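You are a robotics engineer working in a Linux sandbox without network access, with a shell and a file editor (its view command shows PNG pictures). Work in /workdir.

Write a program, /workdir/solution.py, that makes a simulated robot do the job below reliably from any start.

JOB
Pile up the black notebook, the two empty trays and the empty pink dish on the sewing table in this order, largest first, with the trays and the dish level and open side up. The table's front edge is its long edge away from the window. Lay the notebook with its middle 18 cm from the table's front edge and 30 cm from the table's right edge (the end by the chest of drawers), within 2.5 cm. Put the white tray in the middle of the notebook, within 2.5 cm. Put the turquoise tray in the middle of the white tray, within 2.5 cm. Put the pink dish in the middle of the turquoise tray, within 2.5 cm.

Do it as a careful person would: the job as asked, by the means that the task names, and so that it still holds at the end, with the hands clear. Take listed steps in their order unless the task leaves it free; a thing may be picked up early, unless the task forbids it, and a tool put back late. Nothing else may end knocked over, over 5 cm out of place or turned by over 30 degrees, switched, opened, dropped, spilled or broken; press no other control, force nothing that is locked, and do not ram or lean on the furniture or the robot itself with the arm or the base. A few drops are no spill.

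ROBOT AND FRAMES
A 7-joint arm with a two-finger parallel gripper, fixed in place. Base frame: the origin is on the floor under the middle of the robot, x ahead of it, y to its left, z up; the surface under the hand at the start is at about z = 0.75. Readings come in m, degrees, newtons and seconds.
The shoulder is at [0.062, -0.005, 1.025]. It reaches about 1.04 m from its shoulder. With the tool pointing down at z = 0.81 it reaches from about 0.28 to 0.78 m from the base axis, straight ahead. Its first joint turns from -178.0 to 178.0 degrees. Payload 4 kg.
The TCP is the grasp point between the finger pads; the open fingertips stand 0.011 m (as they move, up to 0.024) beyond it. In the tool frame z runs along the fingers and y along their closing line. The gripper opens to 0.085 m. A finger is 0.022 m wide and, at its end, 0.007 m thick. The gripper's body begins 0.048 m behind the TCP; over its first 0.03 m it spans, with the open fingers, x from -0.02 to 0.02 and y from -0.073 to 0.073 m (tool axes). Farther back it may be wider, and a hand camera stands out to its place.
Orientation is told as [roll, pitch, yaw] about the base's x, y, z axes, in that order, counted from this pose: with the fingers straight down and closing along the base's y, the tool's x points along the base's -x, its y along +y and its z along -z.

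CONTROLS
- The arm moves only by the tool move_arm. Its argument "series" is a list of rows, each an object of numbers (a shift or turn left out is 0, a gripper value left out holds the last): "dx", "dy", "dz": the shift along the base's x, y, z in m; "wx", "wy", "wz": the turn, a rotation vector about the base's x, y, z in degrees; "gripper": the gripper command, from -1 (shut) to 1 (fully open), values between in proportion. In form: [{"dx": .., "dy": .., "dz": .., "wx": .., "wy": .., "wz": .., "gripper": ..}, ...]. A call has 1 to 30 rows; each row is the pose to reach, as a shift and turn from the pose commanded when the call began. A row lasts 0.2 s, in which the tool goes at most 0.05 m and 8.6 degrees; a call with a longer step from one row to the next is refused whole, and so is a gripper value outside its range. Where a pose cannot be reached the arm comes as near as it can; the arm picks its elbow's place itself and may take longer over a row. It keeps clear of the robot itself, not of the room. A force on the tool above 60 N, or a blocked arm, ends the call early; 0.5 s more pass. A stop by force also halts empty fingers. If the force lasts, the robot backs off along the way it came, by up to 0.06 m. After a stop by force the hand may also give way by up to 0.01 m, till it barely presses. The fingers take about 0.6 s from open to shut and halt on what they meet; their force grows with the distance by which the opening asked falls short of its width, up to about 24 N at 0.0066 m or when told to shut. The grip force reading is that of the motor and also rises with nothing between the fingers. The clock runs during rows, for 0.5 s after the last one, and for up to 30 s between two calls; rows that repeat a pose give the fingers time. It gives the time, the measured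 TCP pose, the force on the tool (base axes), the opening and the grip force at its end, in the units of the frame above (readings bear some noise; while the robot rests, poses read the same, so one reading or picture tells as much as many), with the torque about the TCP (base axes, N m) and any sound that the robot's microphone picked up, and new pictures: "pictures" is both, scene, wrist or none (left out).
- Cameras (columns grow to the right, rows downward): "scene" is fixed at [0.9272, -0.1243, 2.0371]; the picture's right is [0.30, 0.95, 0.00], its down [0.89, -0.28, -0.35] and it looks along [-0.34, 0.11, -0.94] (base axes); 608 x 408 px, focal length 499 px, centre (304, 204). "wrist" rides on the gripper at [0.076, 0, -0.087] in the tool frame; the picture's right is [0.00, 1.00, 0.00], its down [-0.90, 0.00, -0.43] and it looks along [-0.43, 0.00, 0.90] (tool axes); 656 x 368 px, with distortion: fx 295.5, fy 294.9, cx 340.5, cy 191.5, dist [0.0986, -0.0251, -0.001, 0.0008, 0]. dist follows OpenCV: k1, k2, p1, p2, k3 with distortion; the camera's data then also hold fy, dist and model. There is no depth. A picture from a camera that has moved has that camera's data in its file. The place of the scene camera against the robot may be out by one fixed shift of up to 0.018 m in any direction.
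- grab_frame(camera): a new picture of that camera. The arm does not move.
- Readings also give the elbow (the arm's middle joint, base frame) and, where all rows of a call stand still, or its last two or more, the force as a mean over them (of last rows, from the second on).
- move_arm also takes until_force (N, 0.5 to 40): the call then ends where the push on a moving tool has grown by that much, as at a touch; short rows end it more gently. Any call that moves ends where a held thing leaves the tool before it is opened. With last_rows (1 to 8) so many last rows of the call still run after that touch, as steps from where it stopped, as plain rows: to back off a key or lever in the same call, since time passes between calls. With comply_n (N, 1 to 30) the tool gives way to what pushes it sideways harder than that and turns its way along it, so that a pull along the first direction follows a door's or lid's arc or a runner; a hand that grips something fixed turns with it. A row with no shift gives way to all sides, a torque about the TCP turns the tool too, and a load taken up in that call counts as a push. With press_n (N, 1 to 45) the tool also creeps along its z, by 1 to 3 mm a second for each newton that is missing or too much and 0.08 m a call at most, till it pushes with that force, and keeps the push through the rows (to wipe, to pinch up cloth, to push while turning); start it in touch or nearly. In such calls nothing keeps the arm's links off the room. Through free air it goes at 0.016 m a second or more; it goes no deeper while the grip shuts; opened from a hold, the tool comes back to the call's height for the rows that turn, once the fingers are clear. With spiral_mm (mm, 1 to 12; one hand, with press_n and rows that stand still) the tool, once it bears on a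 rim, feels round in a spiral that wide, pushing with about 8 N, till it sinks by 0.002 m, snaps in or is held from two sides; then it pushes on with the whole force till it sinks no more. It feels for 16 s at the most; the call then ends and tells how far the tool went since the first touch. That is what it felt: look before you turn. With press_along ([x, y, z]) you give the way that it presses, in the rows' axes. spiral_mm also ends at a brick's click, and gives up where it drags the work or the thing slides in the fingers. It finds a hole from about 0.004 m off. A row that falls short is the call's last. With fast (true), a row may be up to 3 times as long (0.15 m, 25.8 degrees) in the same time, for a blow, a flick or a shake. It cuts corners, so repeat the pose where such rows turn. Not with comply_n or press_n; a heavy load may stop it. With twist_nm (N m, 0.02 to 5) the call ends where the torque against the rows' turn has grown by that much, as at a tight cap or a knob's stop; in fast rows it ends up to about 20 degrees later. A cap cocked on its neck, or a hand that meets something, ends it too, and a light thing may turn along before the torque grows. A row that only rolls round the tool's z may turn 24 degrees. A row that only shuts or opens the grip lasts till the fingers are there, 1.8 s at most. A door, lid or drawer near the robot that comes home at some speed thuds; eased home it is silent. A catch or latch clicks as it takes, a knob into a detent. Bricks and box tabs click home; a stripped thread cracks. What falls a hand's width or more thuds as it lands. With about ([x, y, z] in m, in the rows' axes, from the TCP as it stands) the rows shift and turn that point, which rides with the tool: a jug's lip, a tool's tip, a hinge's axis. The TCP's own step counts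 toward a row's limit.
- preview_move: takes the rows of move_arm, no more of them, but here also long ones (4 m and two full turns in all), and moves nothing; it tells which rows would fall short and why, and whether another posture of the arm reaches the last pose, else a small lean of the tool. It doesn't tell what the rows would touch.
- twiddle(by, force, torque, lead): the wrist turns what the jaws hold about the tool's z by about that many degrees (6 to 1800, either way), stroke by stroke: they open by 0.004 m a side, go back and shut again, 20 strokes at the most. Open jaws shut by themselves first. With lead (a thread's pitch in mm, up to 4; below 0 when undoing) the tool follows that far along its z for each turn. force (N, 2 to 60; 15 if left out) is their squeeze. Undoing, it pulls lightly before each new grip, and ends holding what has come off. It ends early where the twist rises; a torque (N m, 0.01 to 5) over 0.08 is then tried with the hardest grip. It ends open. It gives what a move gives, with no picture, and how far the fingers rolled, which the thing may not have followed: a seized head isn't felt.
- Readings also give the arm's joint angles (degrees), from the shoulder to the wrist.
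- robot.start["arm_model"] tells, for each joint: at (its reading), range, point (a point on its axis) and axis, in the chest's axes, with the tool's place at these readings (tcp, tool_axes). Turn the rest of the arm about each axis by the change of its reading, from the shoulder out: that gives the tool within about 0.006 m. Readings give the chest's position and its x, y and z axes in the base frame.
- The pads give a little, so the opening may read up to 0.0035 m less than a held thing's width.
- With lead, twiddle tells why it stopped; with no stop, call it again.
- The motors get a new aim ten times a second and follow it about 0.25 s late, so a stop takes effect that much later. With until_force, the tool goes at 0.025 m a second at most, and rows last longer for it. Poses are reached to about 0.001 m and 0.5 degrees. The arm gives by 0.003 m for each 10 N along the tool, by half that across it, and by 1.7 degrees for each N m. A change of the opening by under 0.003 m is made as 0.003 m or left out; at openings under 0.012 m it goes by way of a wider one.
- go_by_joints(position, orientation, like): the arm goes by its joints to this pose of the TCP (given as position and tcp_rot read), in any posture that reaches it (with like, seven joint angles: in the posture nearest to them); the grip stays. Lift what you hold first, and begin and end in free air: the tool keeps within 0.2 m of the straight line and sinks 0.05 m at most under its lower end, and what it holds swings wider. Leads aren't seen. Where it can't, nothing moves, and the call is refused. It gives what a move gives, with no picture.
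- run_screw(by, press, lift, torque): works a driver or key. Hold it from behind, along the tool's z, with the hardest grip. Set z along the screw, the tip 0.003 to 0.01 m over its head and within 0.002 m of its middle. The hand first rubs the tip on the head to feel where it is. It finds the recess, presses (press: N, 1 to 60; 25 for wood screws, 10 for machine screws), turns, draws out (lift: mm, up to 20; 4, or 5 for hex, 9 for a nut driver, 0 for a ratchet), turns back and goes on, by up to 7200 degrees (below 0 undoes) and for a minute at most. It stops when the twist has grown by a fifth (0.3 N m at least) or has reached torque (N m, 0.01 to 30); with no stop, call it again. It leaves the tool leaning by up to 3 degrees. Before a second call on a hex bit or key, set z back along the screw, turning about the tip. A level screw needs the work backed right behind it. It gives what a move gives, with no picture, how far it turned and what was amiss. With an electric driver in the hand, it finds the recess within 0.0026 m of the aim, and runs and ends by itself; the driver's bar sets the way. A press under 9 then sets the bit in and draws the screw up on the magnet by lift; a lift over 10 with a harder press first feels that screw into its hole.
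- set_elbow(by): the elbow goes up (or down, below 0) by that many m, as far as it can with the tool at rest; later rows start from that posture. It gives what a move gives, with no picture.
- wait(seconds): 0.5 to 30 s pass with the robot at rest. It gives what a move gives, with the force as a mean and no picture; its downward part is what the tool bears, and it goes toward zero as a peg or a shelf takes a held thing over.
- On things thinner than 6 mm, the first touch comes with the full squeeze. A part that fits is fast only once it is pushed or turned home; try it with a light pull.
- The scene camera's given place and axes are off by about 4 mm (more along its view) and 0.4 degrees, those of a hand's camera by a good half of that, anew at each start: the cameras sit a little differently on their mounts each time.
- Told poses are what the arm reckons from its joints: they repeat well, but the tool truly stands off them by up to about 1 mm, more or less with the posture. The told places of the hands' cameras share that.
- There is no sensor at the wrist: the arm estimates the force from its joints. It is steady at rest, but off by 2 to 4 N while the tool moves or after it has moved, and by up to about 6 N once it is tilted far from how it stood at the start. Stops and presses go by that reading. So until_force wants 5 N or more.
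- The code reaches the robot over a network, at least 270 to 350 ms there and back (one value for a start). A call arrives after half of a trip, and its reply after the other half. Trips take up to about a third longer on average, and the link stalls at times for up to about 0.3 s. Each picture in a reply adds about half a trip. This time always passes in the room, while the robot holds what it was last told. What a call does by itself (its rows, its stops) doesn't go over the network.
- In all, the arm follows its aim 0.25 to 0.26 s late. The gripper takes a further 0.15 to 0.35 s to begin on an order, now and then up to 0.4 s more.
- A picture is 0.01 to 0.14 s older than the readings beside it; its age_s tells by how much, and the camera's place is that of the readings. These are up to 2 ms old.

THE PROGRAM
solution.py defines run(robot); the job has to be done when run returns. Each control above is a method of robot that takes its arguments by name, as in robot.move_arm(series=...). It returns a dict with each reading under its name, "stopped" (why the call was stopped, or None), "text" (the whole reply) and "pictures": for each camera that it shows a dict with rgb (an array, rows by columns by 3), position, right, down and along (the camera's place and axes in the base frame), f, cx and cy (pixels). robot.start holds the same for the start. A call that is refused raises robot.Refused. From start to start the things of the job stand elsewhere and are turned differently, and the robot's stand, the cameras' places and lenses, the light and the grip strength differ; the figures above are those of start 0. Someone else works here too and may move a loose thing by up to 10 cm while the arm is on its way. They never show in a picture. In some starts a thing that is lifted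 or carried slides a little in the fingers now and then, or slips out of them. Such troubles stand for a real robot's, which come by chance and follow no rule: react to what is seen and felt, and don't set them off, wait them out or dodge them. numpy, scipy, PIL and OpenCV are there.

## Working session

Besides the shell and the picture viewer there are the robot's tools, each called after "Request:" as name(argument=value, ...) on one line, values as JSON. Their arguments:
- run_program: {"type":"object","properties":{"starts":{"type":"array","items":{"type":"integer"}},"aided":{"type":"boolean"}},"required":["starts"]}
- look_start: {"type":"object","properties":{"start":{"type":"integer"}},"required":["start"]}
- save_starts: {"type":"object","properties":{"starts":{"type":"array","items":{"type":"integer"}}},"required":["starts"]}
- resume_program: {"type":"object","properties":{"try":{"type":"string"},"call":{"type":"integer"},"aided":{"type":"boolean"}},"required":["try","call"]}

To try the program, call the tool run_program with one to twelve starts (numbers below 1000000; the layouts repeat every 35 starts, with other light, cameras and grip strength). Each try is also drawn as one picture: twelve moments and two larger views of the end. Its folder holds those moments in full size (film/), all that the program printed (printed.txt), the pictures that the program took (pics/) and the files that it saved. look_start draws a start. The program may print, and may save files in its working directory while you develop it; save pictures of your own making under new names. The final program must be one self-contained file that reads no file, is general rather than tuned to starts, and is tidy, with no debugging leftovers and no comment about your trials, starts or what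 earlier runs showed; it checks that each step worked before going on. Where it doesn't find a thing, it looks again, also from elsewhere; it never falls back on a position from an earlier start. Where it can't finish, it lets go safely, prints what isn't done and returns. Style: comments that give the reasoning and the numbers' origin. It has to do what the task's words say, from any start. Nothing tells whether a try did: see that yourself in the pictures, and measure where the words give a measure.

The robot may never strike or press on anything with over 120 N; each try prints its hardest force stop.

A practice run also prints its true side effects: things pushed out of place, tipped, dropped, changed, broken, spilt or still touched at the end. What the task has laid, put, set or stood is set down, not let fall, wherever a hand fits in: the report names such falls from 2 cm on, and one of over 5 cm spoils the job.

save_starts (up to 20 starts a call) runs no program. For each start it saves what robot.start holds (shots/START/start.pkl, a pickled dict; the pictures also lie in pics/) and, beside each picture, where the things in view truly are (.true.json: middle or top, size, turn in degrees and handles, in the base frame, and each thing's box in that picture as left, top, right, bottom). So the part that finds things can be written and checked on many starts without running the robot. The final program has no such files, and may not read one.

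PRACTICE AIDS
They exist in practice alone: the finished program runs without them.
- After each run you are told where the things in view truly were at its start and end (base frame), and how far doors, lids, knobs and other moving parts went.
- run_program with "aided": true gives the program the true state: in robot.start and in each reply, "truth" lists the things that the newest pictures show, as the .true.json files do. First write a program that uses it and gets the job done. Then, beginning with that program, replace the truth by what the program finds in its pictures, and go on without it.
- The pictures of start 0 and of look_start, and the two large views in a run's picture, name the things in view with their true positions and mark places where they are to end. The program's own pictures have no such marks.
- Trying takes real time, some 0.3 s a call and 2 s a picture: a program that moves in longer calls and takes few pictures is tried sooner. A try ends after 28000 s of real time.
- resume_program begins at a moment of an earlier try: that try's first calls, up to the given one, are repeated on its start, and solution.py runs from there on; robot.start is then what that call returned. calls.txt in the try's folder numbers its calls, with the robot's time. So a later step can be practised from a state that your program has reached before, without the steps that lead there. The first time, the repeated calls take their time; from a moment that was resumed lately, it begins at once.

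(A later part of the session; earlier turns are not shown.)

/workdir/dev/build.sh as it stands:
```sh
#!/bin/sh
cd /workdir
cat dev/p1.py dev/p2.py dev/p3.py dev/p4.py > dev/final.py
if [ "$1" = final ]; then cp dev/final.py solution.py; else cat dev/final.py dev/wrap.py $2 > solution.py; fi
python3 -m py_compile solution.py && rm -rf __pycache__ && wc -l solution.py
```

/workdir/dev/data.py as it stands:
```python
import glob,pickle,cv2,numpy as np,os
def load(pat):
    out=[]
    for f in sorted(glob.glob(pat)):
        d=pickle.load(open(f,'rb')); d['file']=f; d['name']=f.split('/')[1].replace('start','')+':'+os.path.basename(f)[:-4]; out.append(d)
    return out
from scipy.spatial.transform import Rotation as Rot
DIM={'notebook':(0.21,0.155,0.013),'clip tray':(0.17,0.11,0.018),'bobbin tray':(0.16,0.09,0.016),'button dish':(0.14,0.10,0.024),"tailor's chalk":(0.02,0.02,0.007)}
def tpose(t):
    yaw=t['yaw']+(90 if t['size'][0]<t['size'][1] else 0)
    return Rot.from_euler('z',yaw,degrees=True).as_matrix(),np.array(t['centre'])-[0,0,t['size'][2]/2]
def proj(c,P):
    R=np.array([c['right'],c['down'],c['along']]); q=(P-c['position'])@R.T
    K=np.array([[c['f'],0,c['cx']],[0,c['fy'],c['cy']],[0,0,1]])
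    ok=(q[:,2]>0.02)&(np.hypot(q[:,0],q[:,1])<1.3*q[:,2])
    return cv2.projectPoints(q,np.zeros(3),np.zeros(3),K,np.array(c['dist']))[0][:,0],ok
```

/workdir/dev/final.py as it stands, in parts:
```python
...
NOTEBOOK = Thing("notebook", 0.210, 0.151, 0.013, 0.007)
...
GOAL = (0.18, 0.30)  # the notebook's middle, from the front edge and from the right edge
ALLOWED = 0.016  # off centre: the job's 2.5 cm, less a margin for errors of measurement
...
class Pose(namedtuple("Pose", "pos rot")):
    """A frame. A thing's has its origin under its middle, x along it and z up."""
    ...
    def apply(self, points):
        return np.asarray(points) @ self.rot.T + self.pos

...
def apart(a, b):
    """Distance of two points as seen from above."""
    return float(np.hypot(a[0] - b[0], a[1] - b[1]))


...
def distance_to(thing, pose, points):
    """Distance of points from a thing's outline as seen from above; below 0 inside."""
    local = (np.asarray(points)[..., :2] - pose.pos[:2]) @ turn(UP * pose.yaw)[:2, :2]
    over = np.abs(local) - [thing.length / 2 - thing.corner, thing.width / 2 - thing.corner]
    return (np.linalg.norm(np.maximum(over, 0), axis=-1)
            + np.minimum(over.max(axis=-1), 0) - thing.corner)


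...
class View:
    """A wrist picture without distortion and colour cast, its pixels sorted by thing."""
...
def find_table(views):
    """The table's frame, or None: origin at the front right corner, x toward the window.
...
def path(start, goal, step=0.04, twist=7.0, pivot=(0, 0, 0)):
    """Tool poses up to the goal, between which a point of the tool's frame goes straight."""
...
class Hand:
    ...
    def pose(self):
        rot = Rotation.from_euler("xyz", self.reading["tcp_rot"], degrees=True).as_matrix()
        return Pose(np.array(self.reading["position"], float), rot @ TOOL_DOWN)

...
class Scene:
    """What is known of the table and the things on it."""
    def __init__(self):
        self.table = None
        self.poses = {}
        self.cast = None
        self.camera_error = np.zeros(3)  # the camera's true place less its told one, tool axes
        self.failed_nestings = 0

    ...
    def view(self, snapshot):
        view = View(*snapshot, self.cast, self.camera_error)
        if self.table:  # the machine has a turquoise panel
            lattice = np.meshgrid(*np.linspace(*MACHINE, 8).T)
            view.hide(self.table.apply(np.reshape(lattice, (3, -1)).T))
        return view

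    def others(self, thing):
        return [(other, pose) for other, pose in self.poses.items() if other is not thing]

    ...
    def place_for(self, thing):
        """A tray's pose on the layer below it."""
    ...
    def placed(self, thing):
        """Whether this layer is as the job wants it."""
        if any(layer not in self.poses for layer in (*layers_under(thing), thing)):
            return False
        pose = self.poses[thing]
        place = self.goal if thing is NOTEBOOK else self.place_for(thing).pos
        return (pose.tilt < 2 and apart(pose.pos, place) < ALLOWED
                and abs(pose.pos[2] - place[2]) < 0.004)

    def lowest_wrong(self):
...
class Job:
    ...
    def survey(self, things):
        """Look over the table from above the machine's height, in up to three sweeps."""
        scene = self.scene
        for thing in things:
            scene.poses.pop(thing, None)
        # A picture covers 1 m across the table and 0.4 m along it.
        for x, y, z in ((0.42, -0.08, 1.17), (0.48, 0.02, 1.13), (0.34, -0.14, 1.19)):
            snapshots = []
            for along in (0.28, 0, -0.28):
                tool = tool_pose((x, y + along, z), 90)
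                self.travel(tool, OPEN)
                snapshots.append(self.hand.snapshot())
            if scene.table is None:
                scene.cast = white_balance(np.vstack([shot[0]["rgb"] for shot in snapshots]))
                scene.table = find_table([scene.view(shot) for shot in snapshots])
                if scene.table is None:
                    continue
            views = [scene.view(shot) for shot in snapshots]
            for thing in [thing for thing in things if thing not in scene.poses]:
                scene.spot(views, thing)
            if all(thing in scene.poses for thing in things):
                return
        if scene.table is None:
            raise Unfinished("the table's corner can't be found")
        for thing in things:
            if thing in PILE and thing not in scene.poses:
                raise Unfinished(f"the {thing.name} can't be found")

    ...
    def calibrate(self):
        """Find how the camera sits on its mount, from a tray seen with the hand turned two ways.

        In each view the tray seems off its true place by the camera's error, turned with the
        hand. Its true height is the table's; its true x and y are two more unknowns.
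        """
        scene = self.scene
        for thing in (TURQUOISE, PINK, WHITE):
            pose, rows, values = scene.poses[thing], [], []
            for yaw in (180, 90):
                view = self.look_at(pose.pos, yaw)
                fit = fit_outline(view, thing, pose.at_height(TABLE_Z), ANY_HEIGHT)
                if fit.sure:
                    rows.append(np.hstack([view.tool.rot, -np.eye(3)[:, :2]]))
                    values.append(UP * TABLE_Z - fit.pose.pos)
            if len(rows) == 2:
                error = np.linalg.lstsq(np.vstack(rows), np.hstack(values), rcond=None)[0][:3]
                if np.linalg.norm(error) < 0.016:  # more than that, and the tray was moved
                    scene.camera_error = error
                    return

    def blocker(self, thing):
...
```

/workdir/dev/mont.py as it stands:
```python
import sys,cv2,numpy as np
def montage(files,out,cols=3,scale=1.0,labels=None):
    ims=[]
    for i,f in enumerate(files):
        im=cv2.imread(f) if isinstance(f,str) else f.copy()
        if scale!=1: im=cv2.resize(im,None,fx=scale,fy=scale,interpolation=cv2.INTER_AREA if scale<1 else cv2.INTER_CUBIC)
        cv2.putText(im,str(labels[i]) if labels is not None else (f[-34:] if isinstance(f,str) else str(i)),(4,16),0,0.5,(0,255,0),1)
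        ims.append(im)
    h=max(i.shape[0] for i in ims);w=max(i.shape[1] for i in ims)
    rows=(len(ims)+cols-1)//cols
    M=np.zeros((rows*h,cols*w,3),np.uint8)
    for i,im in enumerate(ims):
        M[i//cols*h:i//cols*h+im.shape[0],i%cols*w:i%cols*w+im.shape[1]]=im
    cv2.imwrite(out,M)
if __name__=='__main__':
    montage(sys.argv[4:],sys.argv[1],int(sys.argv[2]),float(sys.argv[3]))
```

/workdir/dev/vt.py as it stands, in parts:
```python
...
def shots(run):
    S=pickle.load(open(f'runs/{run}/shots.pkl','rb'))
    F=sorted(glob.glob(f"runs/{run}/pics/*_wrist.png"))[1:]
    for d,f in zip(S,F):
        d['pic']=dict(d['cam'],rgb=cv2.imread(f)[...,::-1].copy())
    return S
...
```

Request:
run_program(starts=[1011,1004], aided=true)

```text
start 1011: the program ran to its end; ended at 165 s after 106 calls; force stops 0; side effects: none; picture: runs/020_start1011/film.png
truly, at the start (base frame, m): notebook middle [0.477, 0.234, 0.756], turned -90.0 degrees; front of the sewing table top [0.405, 0.5, 0.75], turned -90.0 degrees; clip tray middle [0.85, -0.119, 0.759], turned -90.0 degrees; bobbin tray middle [0.717, -0.298, 0.758], turned -90.0 degrees; clip tray top [0.85, -0.119, 0.753], turned -90.0 degrees; button dish middle [0.488, -0.278, 0.762], turned -90.0 degrees
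truly, at the end (base frame, m): notebook middle [0.465, -0.057, 0.756], turned -88.0 degrees; front of the sewing table top [0.405, 0.5, 0.75], turned -90.0 degrees; clip tray middle [0.465, -0.066, 0.772], turned 2.0 degrees; bobbin tray middle [0.465, -0.06, 0.775], turned 2.0 degrees; clip tray top [0.465, -0.066, 0.766], turned 2.0 degrees; button dish middle [0.465, -0.058, 0.795], turned -178.0 degrees; tailor's chalk middle [0.581, 0.08, 0.753], turned -90.0 degrees; handwheel middle [0.75, 0.157, 0.984], turned to 0.0 degrees (shut 0.0, open 360.0); stitch length dial middle [0.665, 0.239, 0.9], turned to 60.0 degrees (shut 0.0, open 120.0); power switch middle [0.7, 0.166, 0.796], turned to 24.0 degrees (shut 0.0, open 24.0); stitch dial middle [0.683, 0.239, 0.984], turned to 0.0 degrees (shut 0.0, open 120.0); bobbin winder switch middle [0.731, 0.219, 1.047], slid to 0.0 (shut 0.0, open 0.007); bobbin winder spindle middle [0.742, 0.218, 1.05], turned to 0.0 degrees (shut 0.0, open 360.0)
truly, parts that move: handwheel turns from 0 (shut) to 360 (open) degrees: 0 at the start, 0 to 0 on the way, 0 at the end; bobbin winder switch slides from 0 (shut) to 7 (open) mm: 0 at the start, 0 to 0 on the way, 0 at the end; stitch dial turns from 0 (shut) to 120 (open) degrees: 0 at the start, 0 to 0 on the way, 0 at the end; bobbin winder spindle turns from 0 (shut) to 360 (open) degrees: 0 at the start, 0 to 0 on the way, 0 at the end; stitch length dial turns from 0 (shut) to 120 (open) degrees: 60 at the start, 60 to 60 on the way, 60 at the end; speed slider slides from 0 (shut) to 42 (open) mm: 0 at the start, 0 to 0 on the way, 0 at the end; power switch turns from 0 (shut) to 24 (open) degrees: 24 at the start, 24 to 24 on the way, 24 at the end; accessory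 drawer slides from 0 (shut) to 56 (open) mm: 0 at the start, 0 to 0 on the way, 0 at the end
The pile is done.

start 1004: the program ran to its end; ended at 175 s after 120 calls; force stops 0; side effects: none; picture: runs/020_start1004/film.png
truly, at the start (base frame, m): notebook middle [0.389, 0.071, 0.756], turned -90.0 degrees; front of the sewing table top [0.355, 0.5, 0.75], turned -90.0 degrees; clip tray middle [0.788, -0.094, 0.759], turned -90.0 degrees; bobbin tray middle [0.611, -0.063, 0.758], turned -90.0 degrees; clip tray top [0.788, -0.094, 0.753], turned -90.0 degrees; button dish middle [0.347, -0.266, 0.762], turned -90.0 degrees; tailor's chalk middle [0.531, 0.08, 0.753], turned -90.0 degrees; handwheel middle [0.7, 0.157, 0.984], turned to 0.0 degrees (shut 0.0, open 360.0)
truly, at the end (base frame, m): notebook middle [0.413, -0.069, 0.756], turned -90.0 degrees; front of the sewing table top [0.355, 0.5, 0.75], turned -90.0 degrees; clip tray middle [0.415, -0.078, 0.772], turned 0.0 degrees; bobbin tray middle [0.415, -0.071, 0.775], turned 0.0 degrees; clip tray top [0.415, -0.078, 0.766], turned 0.0 degrees; button dish middle [0.418, -0.07, 0.795], turned 179.0 degrees; tailor's chalk middle [0.531, 0.08, 0.753], turned -90.0 degrees; handwheel middle [0.7, 0.157, 0.984], turned to 0.0 degrees (shut 0.0, open 360.0); stitch length dial middle [0.615, 0.239, 0.9], turned to 60.0 degrees (shut 0.0, open 120.0); stitch dial middle [0.633, 0.239, 0.984], turned to 0.0 degrees (shut 0.0, open 120.0); bobbin winder switch middle [0.681, 0.219, 1.047], slid to 0.0 (shut 0.0, open 0.007); bobbin winder spindle middle [0.692, 0.218, 1.05], turned to 0.0 degrees (shut 0.0, open 360.0)
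truly, parts that move: handwheel turns from 0 (shut) to 360 (open) degrees: 0 at the start, 0 to 0 on the way, 0 at the end; bobbin winder switch slides from 0 (shut) to 7 (open) mm: 0 at the start, 0 to 0 on the way, 0 at the end; bobbin winder spindle turns from 0 (shut) to 360 (open) degrees: 0 at the start, 0 to 0 on the way, 0 at the end; stitch dial turns from 0 (shut) to 120 (open) degrees: 0 at the start, 0 to 0 on the way, 0 at the end; stitch length dial turns from 0 (shut) to 120 (open) degrees: 60 at the start, 60 to 60 on the way, 60 at the end; power switch turns from 0 (shut) to 24 (open) degrees: 24 at the start, 24 to 24 on the way, 24 at the end; accessory drawer slides from 0 (shut) to 56 (open) mm: 0 at the start, 0 to 0 on the way, 0 at the end
The turquoise tray slipped out of the fingers.
The pile is done.
```

```bash
cd /workdir && grep -n -E "CAMERA|SLIDE|LOCATE|TRUE|no \[|press_n" runs/020_start1011/log.txt | cut -c1-150 | head -60; echo; grep -n -E "CAMERA|SLIDE|LOCATE|TRUE|no \[|press_n" runs/020_start1004/log.txt | cut -c1-150 | head -24
```

```text
8:CAMERA [1.2 2.0 4.8] table [282.1 -359.2 750.0] 0.18 chalk [574.1 80.8 750.0]
9:LOCATE notebook 
11:     *no [476.5 231.5 750.0] y0.1 t0.0 ERR[-0.5 -2.5 0.5] y0.1 t0 s1.00 m1.00
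12:SLIDE_NOTEBOOK 
14:LOCATE notebook 
15:   TRUE MOVE notebook [0.477, 0.234, 0.756] [0.472, 0.328, 0.756]
17:     *no [470.6 322.9 750.0] y2.0 t0.0 ERR[-1.4 -5.1 0.5] y-0.0 t0 s0.89 m1.00
19:     *no [471.0 324.9 750.0] y2.0 t0.0 ERR[-1.0 -3.1 0.5] y-0.0 t0 s1.00 m1.00
20:SLIDE_NOTEBOOK 
23:     no [471.6 325.1 750.0] y2.0 t0.0 ERR[-0.4 -2.9 0.5] y0.0 t0 s0.43 m0.81
24:   #25 t50 2 {'press_n': 10} [471.1 325.0 773.6] [0.0 -0.1 90.0] F [-3.0 -1.8 9.2] w85.7 
25:   #26 t52 3 {'press_n': 10} [402.9 326.1 773.1] [-0.7 -0.3 90.0] F [4.2 0.0 8.4] w86.4 
26:   TRUE MOVE notebook [0.472, 0.328, 0.756] [0.407, 0.329, 0.756]
28:     *no [406.9 326.3 750.0] y2.0 t0.0 ERR[-0.1 -2.7 0.5] y-0.0 t0 s0.44 m0.77
29:     no [406.9 326.3 750.0] y2.0 t0.0 ERR[-0.1 -2.7 0.5] y-0.0 t0 s0.44 m0.77
30:   #28 t57 16 {'press_n': 10} [395.1 -58.9 773.1] [-0.4 -0.1 89.9] F [-1.7 3.6 10.0] w86.4 
31:   TRUE MOVE notebook [0.407, 0.329, 0.756] [0.398, -0.056, 0.756]
33:     no [396.4 -58.7 750.0] y1.9 t0.0 ERR[-1.6 -2.7 0.5] y-0.1 t0 s0.44 m0.81
34:   #30 t59 3 {'press_n': 10} [456.7 -61.2 773.2] [0.4 0.0 89.8] F [-5.6 -1.6 9.1] w86.0 
35:   TRUE MOVE notebook [0.398, -0.056, 0.756] [0.457, -0.058, 0.756]
37:     *no [455.0 -60.9 750.0] y1.8 t0.0 ERR[-2.0 -2.9 0.5] y-0.2 t0 s0.44 m0.78
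38:     no [455.0 -60.9 750.0] y1.8 t0.0 ERR[-2.0 -2.9 0.5] y-0.2 t0 s0.44 m0.78
39:   #32 t61 1 {'press_n': 10} [464.3 -59.6 773.5] [0.2 0.1 89.8] F [-4.7 -2.0 9.3] w86.0 
40:   TRUE MOVE notebook [0.457, -0.058, 0.756] [0.465, -0.057, 0.756]
42:     no [463.3 -59.3 750.0] y1.8 t0.0 ERR[-1.7 -2.3 0.5] y-0.2 t0 s0.44 m0.87
43:LOCATE notebook 
45:     *no [464.1 -59.3 750.0] y1.8 t0.0 ERR[-0.9 -2.3 0.5] y-0.2 t0 s1.00 m1.00
46:LOCATE white tray 
72:LOCATE white tray 
75:     no [464.2 -59.4 750.0] y1.8 t0.0 ERR[-0.8 -2.4 0.5] y-0.2 t0 s1.00 m1.00
76:LOCATE turquoise tray 
98:     no [464.2 -59.6 750.0] y1.8 t0.0 ERR[-0.8 -2.6 0.5] y-0.2 t0 s0.18 m0.91
103:     no [464.1 -59.0 750.0] y1.8 t0.0 ERR[-0.9 -2.0 0.5] y-0.2 t0 s0.18 m0.97
107:     no [464.2 -59.3 750.0] y1.8 t0.0 ERR[-0.8 -2.3 0.5] y-0.2 t0 s0.18 m0.97
111:     no [464.2 -59.4 750.0] y1.8 t0.0 ERR[-0.8 -2.4 0.5] y-0.2 t0 s0.19 m0.91
116:     no [464.2 -59.4 750.0] y1.8 t0.0 ERR[-0.8 -2.4 0.5] y-0.2 t0 s0.16 m1.00
118:LOCATE turquoise tray 
119:   TRUE MOVE clip tray [0.465, -0.059, 0.772] [0.465, -0.066, 0.772]
123:     no [463.9 -59.5 750.0] y1.8 t0.0 ERR[-1.1 -2.5 0.5] y-0.2 t0 s1.00 m1.00
124:LOCATE pink dish 
131:     no [463.2 -55.5 750.0] y1.7 t0.0 ERR[-1.8 1.5 0.5] y-0.3 t0 s0.23 m0.95
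137:     no [463.4 -55.7 750.0] y1.7 t0.0 ERR[-1.6 1.3 0.5] y-0.3 t0 s0.25 m0.96
141:     no [463.6 -62.2 750.0] y1.9 t0.0 ERR[-1.4 -5.2 0.5] y-0.1 t0 s0.34 m0.83
145:     no [463.8 -61.1 750.0] y1.9 t0.0 ERR[-1.2 -4.1 0.5] y-0.1 t0 s0.23 m1.00
149:     no [463.6 -59.9 750.0] y1.8 t0.0 ERR[-1.4 -2.9 0.5] y-0.2 t0 s0.19 m1.00
154:     no [463.7 -59.4 750.0] y1.9 t0.0 ERR[-1.3 -2.4 0.5] y-0.1 t0 s0.42 m1.00
159:     no [463.7 -59.6 750.0] y1.9 t0.0 ERR[-1.3 -2.6 0.5] y-0.1 t0 s0.42 m1.00
161:LOCATE pink dish 
166:     no [464.1 -59.4 750.0] y1.8 t0.0 ERR[-0.9 -2.4 0.5] y-0.2 t0 s0.83 m1.00

8:CAMERA [-5.0 -0.5 2.5] table [230.9 -368.6 750.0] 0.0 chalk [522.9 83.4 750.0]
9:LOCATE notebook 
11:     *no [388.9 69.0 750.0] y-0.0 t0.0 ERR[-0.1 -2.0 0.5] y-0.0 t0 s1.00 m1.00
12:SLIDE_NOTEBOOK 
14:   TRUE MOVE notebook [0.389, 0.071, 0.756] [0.33, 0.149, 0.756]
16:     *no [396.3 44.0 750.0] y0.7 t0.0 ERR[66.3 -105.0 0.5] y0.7 t0 s0.28 m0.18
17:     no [396.3 44.0 750.0] y0.7 t0.0 ERR[66.3 -105.0 0.5] y0.7 t0 s0.28 m0.18
18:LOCATE notebook 
20:     *no [329.2 145.4 750.0] y0.1 t0.0 ERR[-0.8 -3.6 0.5] y0.1 t0 s0.83 m0.93
22:     *no [329.5 147.9 750.0] y-0.2 t0.0 ERR[-0.5 -1.1 0.5] y-0.2 t0 s1.00 m0.93
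23:SLIDE_NOTEBOOK 
26:     no [329.2 149.1 750.0] y-0.1 t0.0 ERR[-0.8 0.1 0.5] y-0.1 t0 s0.42 m0.84
27:   #26 t50 2 {'press_n': 10} [329.8 148.0 773.6] [0.0 0.0 90.0] F [-1.9 -2.0 9.7] w85.7 
28:   #27 t51 1 {'press_n': 10} [350.2 149.0 773.2] [0.4 0.0 90.2] F [-2.7 0.7 8.3] w86.0 
29:   TRUE MOVE notebook [0.33, 0.149, 0.756] [0.347, 0.15, 0.756]
31:     no [346.6 150.3 750.0] y-0.0 t0.0 ERR[-0.4 0.3 0.5] y-0.0 t0 s0.39 m0.89
32:   #29 t54 9 {'press_n': 10} [356.4 -69.9 773.3] [0.0 -0.1 90.2] F [-0.4 4.1 9.0] w86.0 
33:   TRUE MOVE notebook [0.347, 0.15, 0.756] [0.354, -0.068, 0.756]
35:     no [353.5 -68.6 750.0] y-0.0 t0.0 ERR[-0.5 -0.6 0.5] y-0.0 t0 s0.43 m1.00
36:   #31 t56 3 {'press_n': 10} [411.6 -70.8 773.3] [0.6 0.0 90.1] F [-3.1 0.5 10.6] w86.0 
37:   TRUE MOVE notebook [0.354, -0.068, 0.756] [0.407, -0.069, 0.756]
39:     no [406.6 -69.3 750.0] y-0.1 t0.0 ERR[-0.4 -0.3 0.5] y-0.1 t0 s0.42 m0.87
40:   #33 t57 1 {'press_n': 10} [417.1 -70.8 773.2] [0.3 0.1 90.1] F [-0.8 -2.5 8.9] w86.0 
41:   TRUE MOVE notebook [0.407, -0.069, 0.756] [0.413, -0.069, 0.756]
```

```bash
cd /workdir && ls runs/019_start1011/pics | head -30 | tr '\n' ' '; python3 - <<'EOF'
import json, glob
for f in sorted(glob.glob('/workdir/runs/019_start1011/pics/*wrist.json'))[6:16]:
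    d = json.load(open(f)); print(f[-16:], d['position'], d['along'])
EOF
ls dev; sed -n 1,40p dev/z.py
```

```text
000_scene.json 000_scene.png 000_wrist.json 000_wrist.png 005_wrist.json 005_wrist.png 008_wrist.json 008_wrist.png 010_wrist.json 010_wrist.png 013_wrist.json 013_wrist.png 015_wrist.json 015_wrist.png 018_wrist.json 018_wrist.png 022_wrist.json 022_wrist.png 025_wrist.json 025_wrist.png 028_wrist.json 028_wrist.png 032_wrist.json 032_wrist.png 035_wrist.json 035_wrist.png 038_wrist.json 038_wrist.png 040_wrist.json 040_wrist.png s/018_wrist.json [0.4768, 0.1563, 1.0175] [0.002, 0.43, -0.9029]
s/022_wrist.json [0.4765, 0.1554, 0.861] [-0.0006, 0.4342, -0.9008]
s/025_wrist.json [0.4763, 0.1555, 1.0173] [-0.0013, 0.4339, -0.901]
s/028_wrist.json [0.4594, 0.2347, 1.0174] [-0.0031, 0.43, -0.9028]
s/032_wrist.json [0.4591, 0.2369, 0.8618] [0.002, 0.4285, -0.9036]
s/035_wrist.json [0.4008, 0.2379, 0.8604] [0.0159, 0.4322, -0.9016]
s/038_wrist.json [0.3925, -0.1351, 0.8607] [0.0075, 0.4304, -0.9026]
s/040_wrist.json [0.4355, -0.1367, 0.8614] [-0.0052, 0.4306, -0.9025]
s/044_wrist.json [0.4476, -0.1357, 1.0178] [-0.0022, 0.4296, -0.9031]
s/046_wrist.json [0.781, -0.1818, 1.0104] [0.2473, 0.399, -0.883]
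a1.py
build.sh
cal.py
data.py
dg.py
e1.py
e2.py
e3.py
final.py
final_v1.py
inj1.py
inj2.py
inj3.py
lib0.py
m1.png
m2.png
mont.py
ortho.py
p1.py
p1_old.py
p2.py
p2_old.py
p3.py
p4.py
pm.py
t1.py
t2.py
t3.py
t4.py
t5.py
t6.py
t7.py
t8.py
tab.py
vt.py
wrap.py
z.png
z.py
exec(open('dev/vt.py').read())
# z.py run n:thing[:m] ...   zoomed edges (green = model at true or stored pose, red = found)
run=sys.argv[1]; S=shots(run); ims=[];L=[]
for a in sys.argv[2:]:
    n,t,*o=a.split(':'); i=[k for k,d in enumerate(S) if d['n']==int(n)][0]; d=S[i]; sc,v=scene_of(d,S)
    th=[x for x in PILE if x.name.startswith(t)][0]
    p=true(d,th) if NAME[th] in d['truth'] else Pose(*S[min(i+1,len(S)-1)]['poses'][th.name])
    px=v.project(body(th,p)); x0,y0=np.maximum(px.min(0)-20,0).astype(int); x1,y1=np.minimum(px.max(0)+20,[656,368]).astype(int)
    K=min(900/(x1-x0),640/(y1-y0))
    src=np.clip(v.rgb[...,::-1],0,255) if not o else np.dstack([v.member[th]*255,v.member[th]*255,v.valid*60+v.member[th]*195])
    im=cv2.warpAffine(src.astype('u1'),np.array([[K,0,-x0*K],[0,K,-y0*K]]),(int((x1-x0)*K),int((y1-y0)*K)),flags=cv2.INTER_CUBIC)
    pts,nn,e,f=find_edges(v,th,p,8)
    for q,ee,ff in zip(v.project(p.apply(pts)),e,f):
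        cv2.circle(im,tuple(int(round(a*8)) for a in (q-[x0,y0])*K),10,(0,200,0),-1,cv2.LINE_AA,3)
        if ff: cv2.circle(im,tuple(int(round(a*8)) for a in (ee-[x0,y0])*K),10,(0,0,255),-1,cv2.LINE_AA,3)
    ims.append(im);L.append(a)
montage(ims,'dev/m1.png',2,1,L)
```

```bash
cd /workdir && cat > solution.py <<'EOF'
def run(robot):
    print(robot.start["stopped"]); print(robot.start["text"][:900])
EOF
```

```text
(no output)
```

Request:
resume_program(try="019_start1011", call=31)

```text
start 1011: the program ran to its end; ended at 60 s after 0 calls; force stops 0; side effects: notebook is still touched; picture: runs/021_start1011/film.png
truly, at the start (base frame, m): notebook middle [0.477, 0.234, 0.756], turned -90.0 degrees; front of the sewing table top [0.405, 0.5, 0.75], turned -90.0 degrees; clip tray middle [0.85, -0.119, 0.759], turned -90.0 degrees; bobbin tray middle [0.717, -0.298, 0.758], turned -90.0 degrees; clip tray top [0.85, -0.119, 0.753], turned -90.0 degrees; button dish middle [0.488, -0.278, 0.762], turned -90.0 degrees
truly, at the end (base frame, m): notebook middle [0.448, -0.058, 0.756], turned -88.0 degrees; front of the sewing table top [0.405, 0.5, 0.75], turned -90.0 degrees; clip tray middle [0.85, -0.119, 0.759], turned -90.0 degrees; bobbin tray middle [0.717, -0.298, 0.758], turned -90.0 degrees; clip tray top [0.85, -0.119, 0.753], turned -90.0 degrees; button dish middle [0.488, -0.278, 0.762], turned -90.0 degrees; tailor's chalk middle [0.581, 0.08, 0.753], turned -90.0 degrees; power switch middle [0.7, 0.166, 0.796], turned to 24.0 degrees (shut 0.0, open 24.0); stitch length dial middle [0.665, 0.239, 0.9], turned to 60.0 degrees (shut 0.0, open 120.0); handwheel middle [0.75, 0.157, 0.984], turned to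 0.0 degrees (shut 0.0, open 360.0); stitch dial middle [0.683, 0.239, 0.984], turned to 0.0 degrees (shut 0.0, open 120.0)
truly, parts that move: handwheel turns from 0 (shut) to 360 (open) degrees: 0 at the start, 0 to 0 on the way, 0 at the end; bobbin winder switch slides from 0 (shut) to 7 (open) mm: 0 at the start, 0 to 0 on the way, 0 at the end; stitch dial turns from 0 (shut) to 120 (open) degrees: 0 at the start, 0 to 0 on the way, 0 at the end; bobbin winder spindle turns from 0 (shut) to 360 (open) degrees: 0 at the start, 0 to 0 on the way, 0 at the end; stitch length dial turns from 0 (shut) to 120 (open) degrees: 60 at the start, 60 to 60 on the way, 60 at the end; speed slider slides from 0 (shut) to 42 (open) mm: 0 at the start, 0 to 0 on the way, 0 at the end; power switch turns from 0 (shut) to 24 (open) degrees: 24 at the start, 24 to 24 on the way, 24 at the end; accessory drawer slides from 0 (shut) to 56 (open) mm: 0 at the start, 0 to 0 on the way, 0 at the end
stopped in row 3: the held thing left the tool; the commanded pose is now the measured one
t: 59.9
position: [0.4354, -0.0605, 0.7739]
tcp_rot: [0.4, 0.0, 90.0]
wrist_force: [-3.0, -1.1, 2.6]
wrist_torque: [0.02, -0.45, -0.19]
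gripper_width: 0.0853
finger_force: 0.5
joint angles: [-8.9, 35.7, 0.6, 118.5, -0.6, 26.2, -80.1]
elbow: [0.3019, -0.043, 1.3659]
joints allow a turn about the tool's z of: [160.0, -320.0]
chest position: [-0.0001, -0.0001, 1.0248]
chest axes: [[1.0, 0.0, 0.0001], [0.0, 1.0, 0.0], [-0.0001, 0.0, 1.0]]
stopped in row 3: the held thing left the tool; the commanded pose is now the measured one
```

```bash
cd /workdir && dev/build.sh final && cat dev/vt.py && ls -d runs/*/ | sed 's/_start.*//' | uniq -c | tr '\n' ' '
```

```text
1181 solution.py
import sys,time,pickle,glob; sys.path.insert(0,'dev')
from data import load,tpose
from mont import montage
exec(''.join(open(f'dev/p{i}.py').read() for i in (1,2,3,4)))
NAME={NOTEBOOK:'notebook',WHITE:'clip tray',TURQUOISE:'bobbin tray',PINK:'button dish',CHALK:"tailor's chalk"}
BYNAME={t.name:t for t in NAME}
def true(d,th):
    R,t=tpose(d['truth'][NAME[th]]); return Pose(t,R)
def mk(d,cast,e=np.zeros(3)): return View(d['pic'],Pose(d['p'],d['R']),d['w'],cast,e)
def draw(v,fits={},member=None):
    im=np.clip(v.rgb[...,::-1],0,255).astype('u1').copy()
    if member is not None: im=(im*0.5+v.member[member][...,None]*[0,127,0]).astype('u1')
    cs,_=cv2.findContours(v.valid.astype('u1'),cv2.RETR_LIST,cv2.CHAIN_APPROX_NONE); cv2.drawContours(im,cs,-1,(0,255,255),1)
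    for th,p in fits.items():
        if th is CHALK: continue
        pts,n,e,f=find_edges(v,th,p,3)
        for q,ee,ff in zip(v.project(p.apply(pts)),e,f):
            cv2.circle(im,tuple(int(round(a*8)) for a in q),10,(0,200,0) if ff and np.linalg.norm(q-ee)<1.5 else (0,0,255),-1,cv2.LINE_AA,3)
    return im
def err(p,q): return np.r_[(p.pos-q.pos)*1000,half_turn(p.yaw-q.yaw),p.tilt]
def shots(run):
    S=pickle.load(open(f'runs/{run}/shots.pkl','rb'))
    F=sorted(glob.glob(f"runs/{run}/pics/*_wrist.png"))[1:]
    for d,f in zip(S,F):
        d['pic']=dict(d['cam'],rgb=cv2.imread(f)[...,::-1].copy())
    return S
def scene_of(d,S=None):
    sc=Scene(); sc.cast=d['cast']; sc.camera_error=d['e']; sc.table=d['table'] and Pose(*d['table'])
    if S and sc.cast is None: sc.cast=S[-1]['cast']; sc.table=S[-1]['table'] and Pose(*S[-1]['table'])
    sc.poses={BYNAME[k]:Pose(*p) for k,p in d['poses'].items()}
    return sc,sc.view((d['pic'],Pose(d['p'],d['R']),d['w']))
np.set_printoptions(precision=1,suppress=True,linewidth=200)
      1 runs/003       1 runs/004       1 runs/005       6 runs/006       1 runs/007       1 runs/008       1 runs/009       3 runs/010       6 runs/011       4 runs/012       1 runs/013       4 runs/014       3 runs/015       4 runs/016       3 runs/017      12 runs/018      12 runs/019       2 runs/020       1 runs/021 
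```

```bash
cd /workdir && cat > dev/t9.py <<'EOF'
exec(open('dev/vt.py').read())
import os
rows=[]
for r in sorted(glob.glob('runs/0*_start*')):
    run=r[5:]
    if run[:3] not in ('006','010','011','012','018','020'): continue
    if not os.path.exists(r+'/shots.pkl'): continue
    S=shots(run)
    if not S or 'pic' not in S[2] or S[-1].get('table') is None: continue
    T=S[-1]['truth']
    if "tailor's chalk" not in T: continue
    goal=np.array(T["tailor's chalk"]['centre'][:2])+[-0.121,-0.14]
    out=[]
    for e in (np.zeros(3),S[-1]['e']):
        views=[View(d['pic'],Pose(d['p'],d['R']),d['w'],S[-1]['cast'],e) for d in S[:3]]
        t=find_table(views)
        out+=list((t.apply([*GOAL,0])[:2]-goal)*1000)+[t.yaw] if t else [np.nan]*3
    rows.append(out); print(run,np.array(out),S[-1]['e']*1000)
rows=np.array(rows); print(np.nanmean(rows,0),np.nanstd(rows,0),np.nanmax(np.abs(rows),0))
EOF
python3 dev/t9.py
```

```text
010_start1 [1.9 3.4 0.1 0.9 1.4 0.1] [0.3 2.1 5.9]
010_start12 [ 0.9  4.   0.2  2.1 -0.4  0.2] [-0.3  1.7  8.5]
010_start6 [ 1.6  1.3  0.1  0.  -0.7  0.1] [1.8 1.6 1.7]
011_start0 [ 2.2 -2.3  0.2  4.  -0.3  0.2] [-3.   0.7  8.7]
011_start13 [ 1.4 -2.6  0.   1.5 -2.8  0.1] [-0.9  0.2  1.5]
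011_start21 [ 0.6 -2.5  0.2  1.9 -0.6  0.1] [-2.5 -0.4  3.4]
011_start29 [ 1.1 -0.6 -0.   1.5 -0.6 -0.1] [-1.5  0.2  2.9]
011_start6 [ 1.6  1.4  0.1  0.2 -0.6  0.1] [1.7 1.5 1.8]
011_start8 [-0.8 -1.8  0.3  1.1 -1.8  0.3] [-1.6 -0.5  5.4]
012_start3 [-1.   4.4  0.   0.4  2.9  0.1] [ 1.  -1.2  1.4]
012_start4 [-0.6 -0.7  0.   1.   0.4  0. ] [-2.  -0.3  4.2]
012_start5 [0.2 0.8 0.1 1.3 0.1 0.1] [ 0.3 -0.4  3.5]
012_start7 [ 5.2  0.6  0.2  3.  -2.9  0.2] [2.6 2.3 0.2]
018_start129 [ 3.8 -4.2  0.   2.8 -2.1  0. ] [-2.1  1.7  1.6]
018_start165 [-1.3 -0.8  0.   1.7 -0.8  0.1] [-1.7 -0.6  6.9]
018_start201 [ 1.  -0.1  0.   3.  -1.5  0. ] [ 1.7 -2.1 -0.6]
018_start237 [-3.2 -6.4  0.2 -0.6 -2.3  0.1] [-4.8 -0.6  5.8]
018_start273 [ 1.  -2.3 -0.   1.  -2.4 -0. ] [-0.8  0.6  2.8]
018_start310 [-1.  -2.3  0.   2.8 -1.   0. ] [-3.5 -2.1  5.6]
018_start346 [-0.2  0.3  0.2  2.2 -1.8  0.2] [ 1.  -0.7  7.5]
018_start382 [ 2.8 -1.1  0.2  1.6  0.1  0.1] [-1.4  1.9  2.7]
018_start418 [ 3.4  0.9  0.2  1.9 -0.3  0.1] [ 1.6  1.3 -0. ]
018_start454 [ 3.5 -3.9  0.   3.1 -2.8  0. ] [-2.1  1.5  6. ]
018_start57 [ 0.3  2.5  0.2  1.3 -0.1  0.2] [ 2.3 -0.2  2.4]
018_start93 [ 5.1  2.1  0.2  2.5 -0.2  0.2] [ 1.4  2.  -3. ]
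020_start1004 [ 0.9 -8.6  0.   2.  -3.   0. ] [-5.  -0.5  2.5]
020_start1011 [ 1.1  1.4  0.2  0.1 -0.7  0.2] [1.2 2.  4.8]
[ 1.2 -0.6  0.1  1.6 -0.9  0.1] [1.9 3.  0.1 1.1 1.4 0.1] [5.2 8.6 0.3 4.  3.  0.3]
```

```bash
cd /workdir && python3 - <<'EOF'
def sub(path, old, new):
    s = open(path).read()
    assert s.count(old) == 1, (path, old, s.count(old))
    open(path, "w").write(s.replace(old, new))
P = "dev/p4.py"
sub(P, '''        self.table = None
        self.poses = {}
''', '''        self.table = None
        self.table_shots = []  # the snapshots that the table was found in
        self.poses = {}
''')
sub(P, '''    def others(self, thing):
''', '''    def measure_table(self):
        self.table = find_table([self.view(shot) for shot in self.table_shots]) or self.table

    def others(self, thing):
''')
sub(P, '''                scene.table = find_table([scene.view(shot) for shot in snapshots])
''', '''                scene.table_shots = snapshots
                scene.measure_table()
''')
sub(P, '''                    scene.camera_error = error
''', '''                    scene.camera_error = error
                    scene.measure_table()
''')
sub(P, '''        place = self.goal if thing is NOTEBOOK else self.place_for(thing).pos
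        return (pose.tilt < 2 and apart(pose.pos, place) < ALLOWED
                and abs(pose.pos[2] - place[2]) < 0.004)
''', '''        if thing is NOTEBOOK:  # while it is bare, sliding it closer costs next to nothing
            bare = all(distance_to(thing, pose, other.pos) > 0 for _, other in self.others(thing))
            return apart(pose.pos, self.goal) < (ALLOWED / 2 if bare else ALLOWED)
        place = self.place_for(thing).pos
        return (pose.tilt < 2 and apart(pose.pos, place) < ALLOWED
                and abs(pose.pos[2] - place[2]) < 0.004)
''')
EOF
sed -i 's/^def err(p,q)/def half_turn(a): return (a+90)%180-90\ndef err(p,q)/' dev/vt.py
dev/build.sh dev; awk 'length > 100' dev/final.py
python3 - <<'EOF'
import os; os.chdir('/workdir')
exec(open('dev/vt.py').read())
for run in ['020_start1004','018_start237','018_start93','018_start454','018_start346','018_start310']:
    S=shots(run); goal=np.array(S[-1]['truth']["tailor's chalk"]['centre'][:2])+[-0.121,-0.14]
    sc=Scene(); sc.cast=S[-1]['cast']; sc.table_shots=[(d['pic'],Pose(d['p'],d['R']),d['w']) for d in S[:3]]
    sc.measure_table(); a=(sc.goal[:2]-goal)*1000; sc.camera_error=S[-1]['e']; sc.measure_table(); print(run,a,(sc.goal[:2]-goal)*1000)
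EOF
```

```text
1261 solution.py
020_start1004 [ 0.9 -8.6] [ 2. -3.]
018_start237 [-3.2 -6.4] [-0.6 -2.3]
018_start93 [5.1 2.1] [ 2.5 -0.2]
018_start454 [ 3.5 -3.9] [ 3.1 -2.8]
018_start346 [-0.2  0.3] [ 2.2 -1.8]
018_start310 [-1.  -2.3] [ 2.8 -1. ]
```

```bash
cd /workdir && dev/build.sh final && cp solution.py dev/final_v2.py
```

```text
1190 solution.py
```

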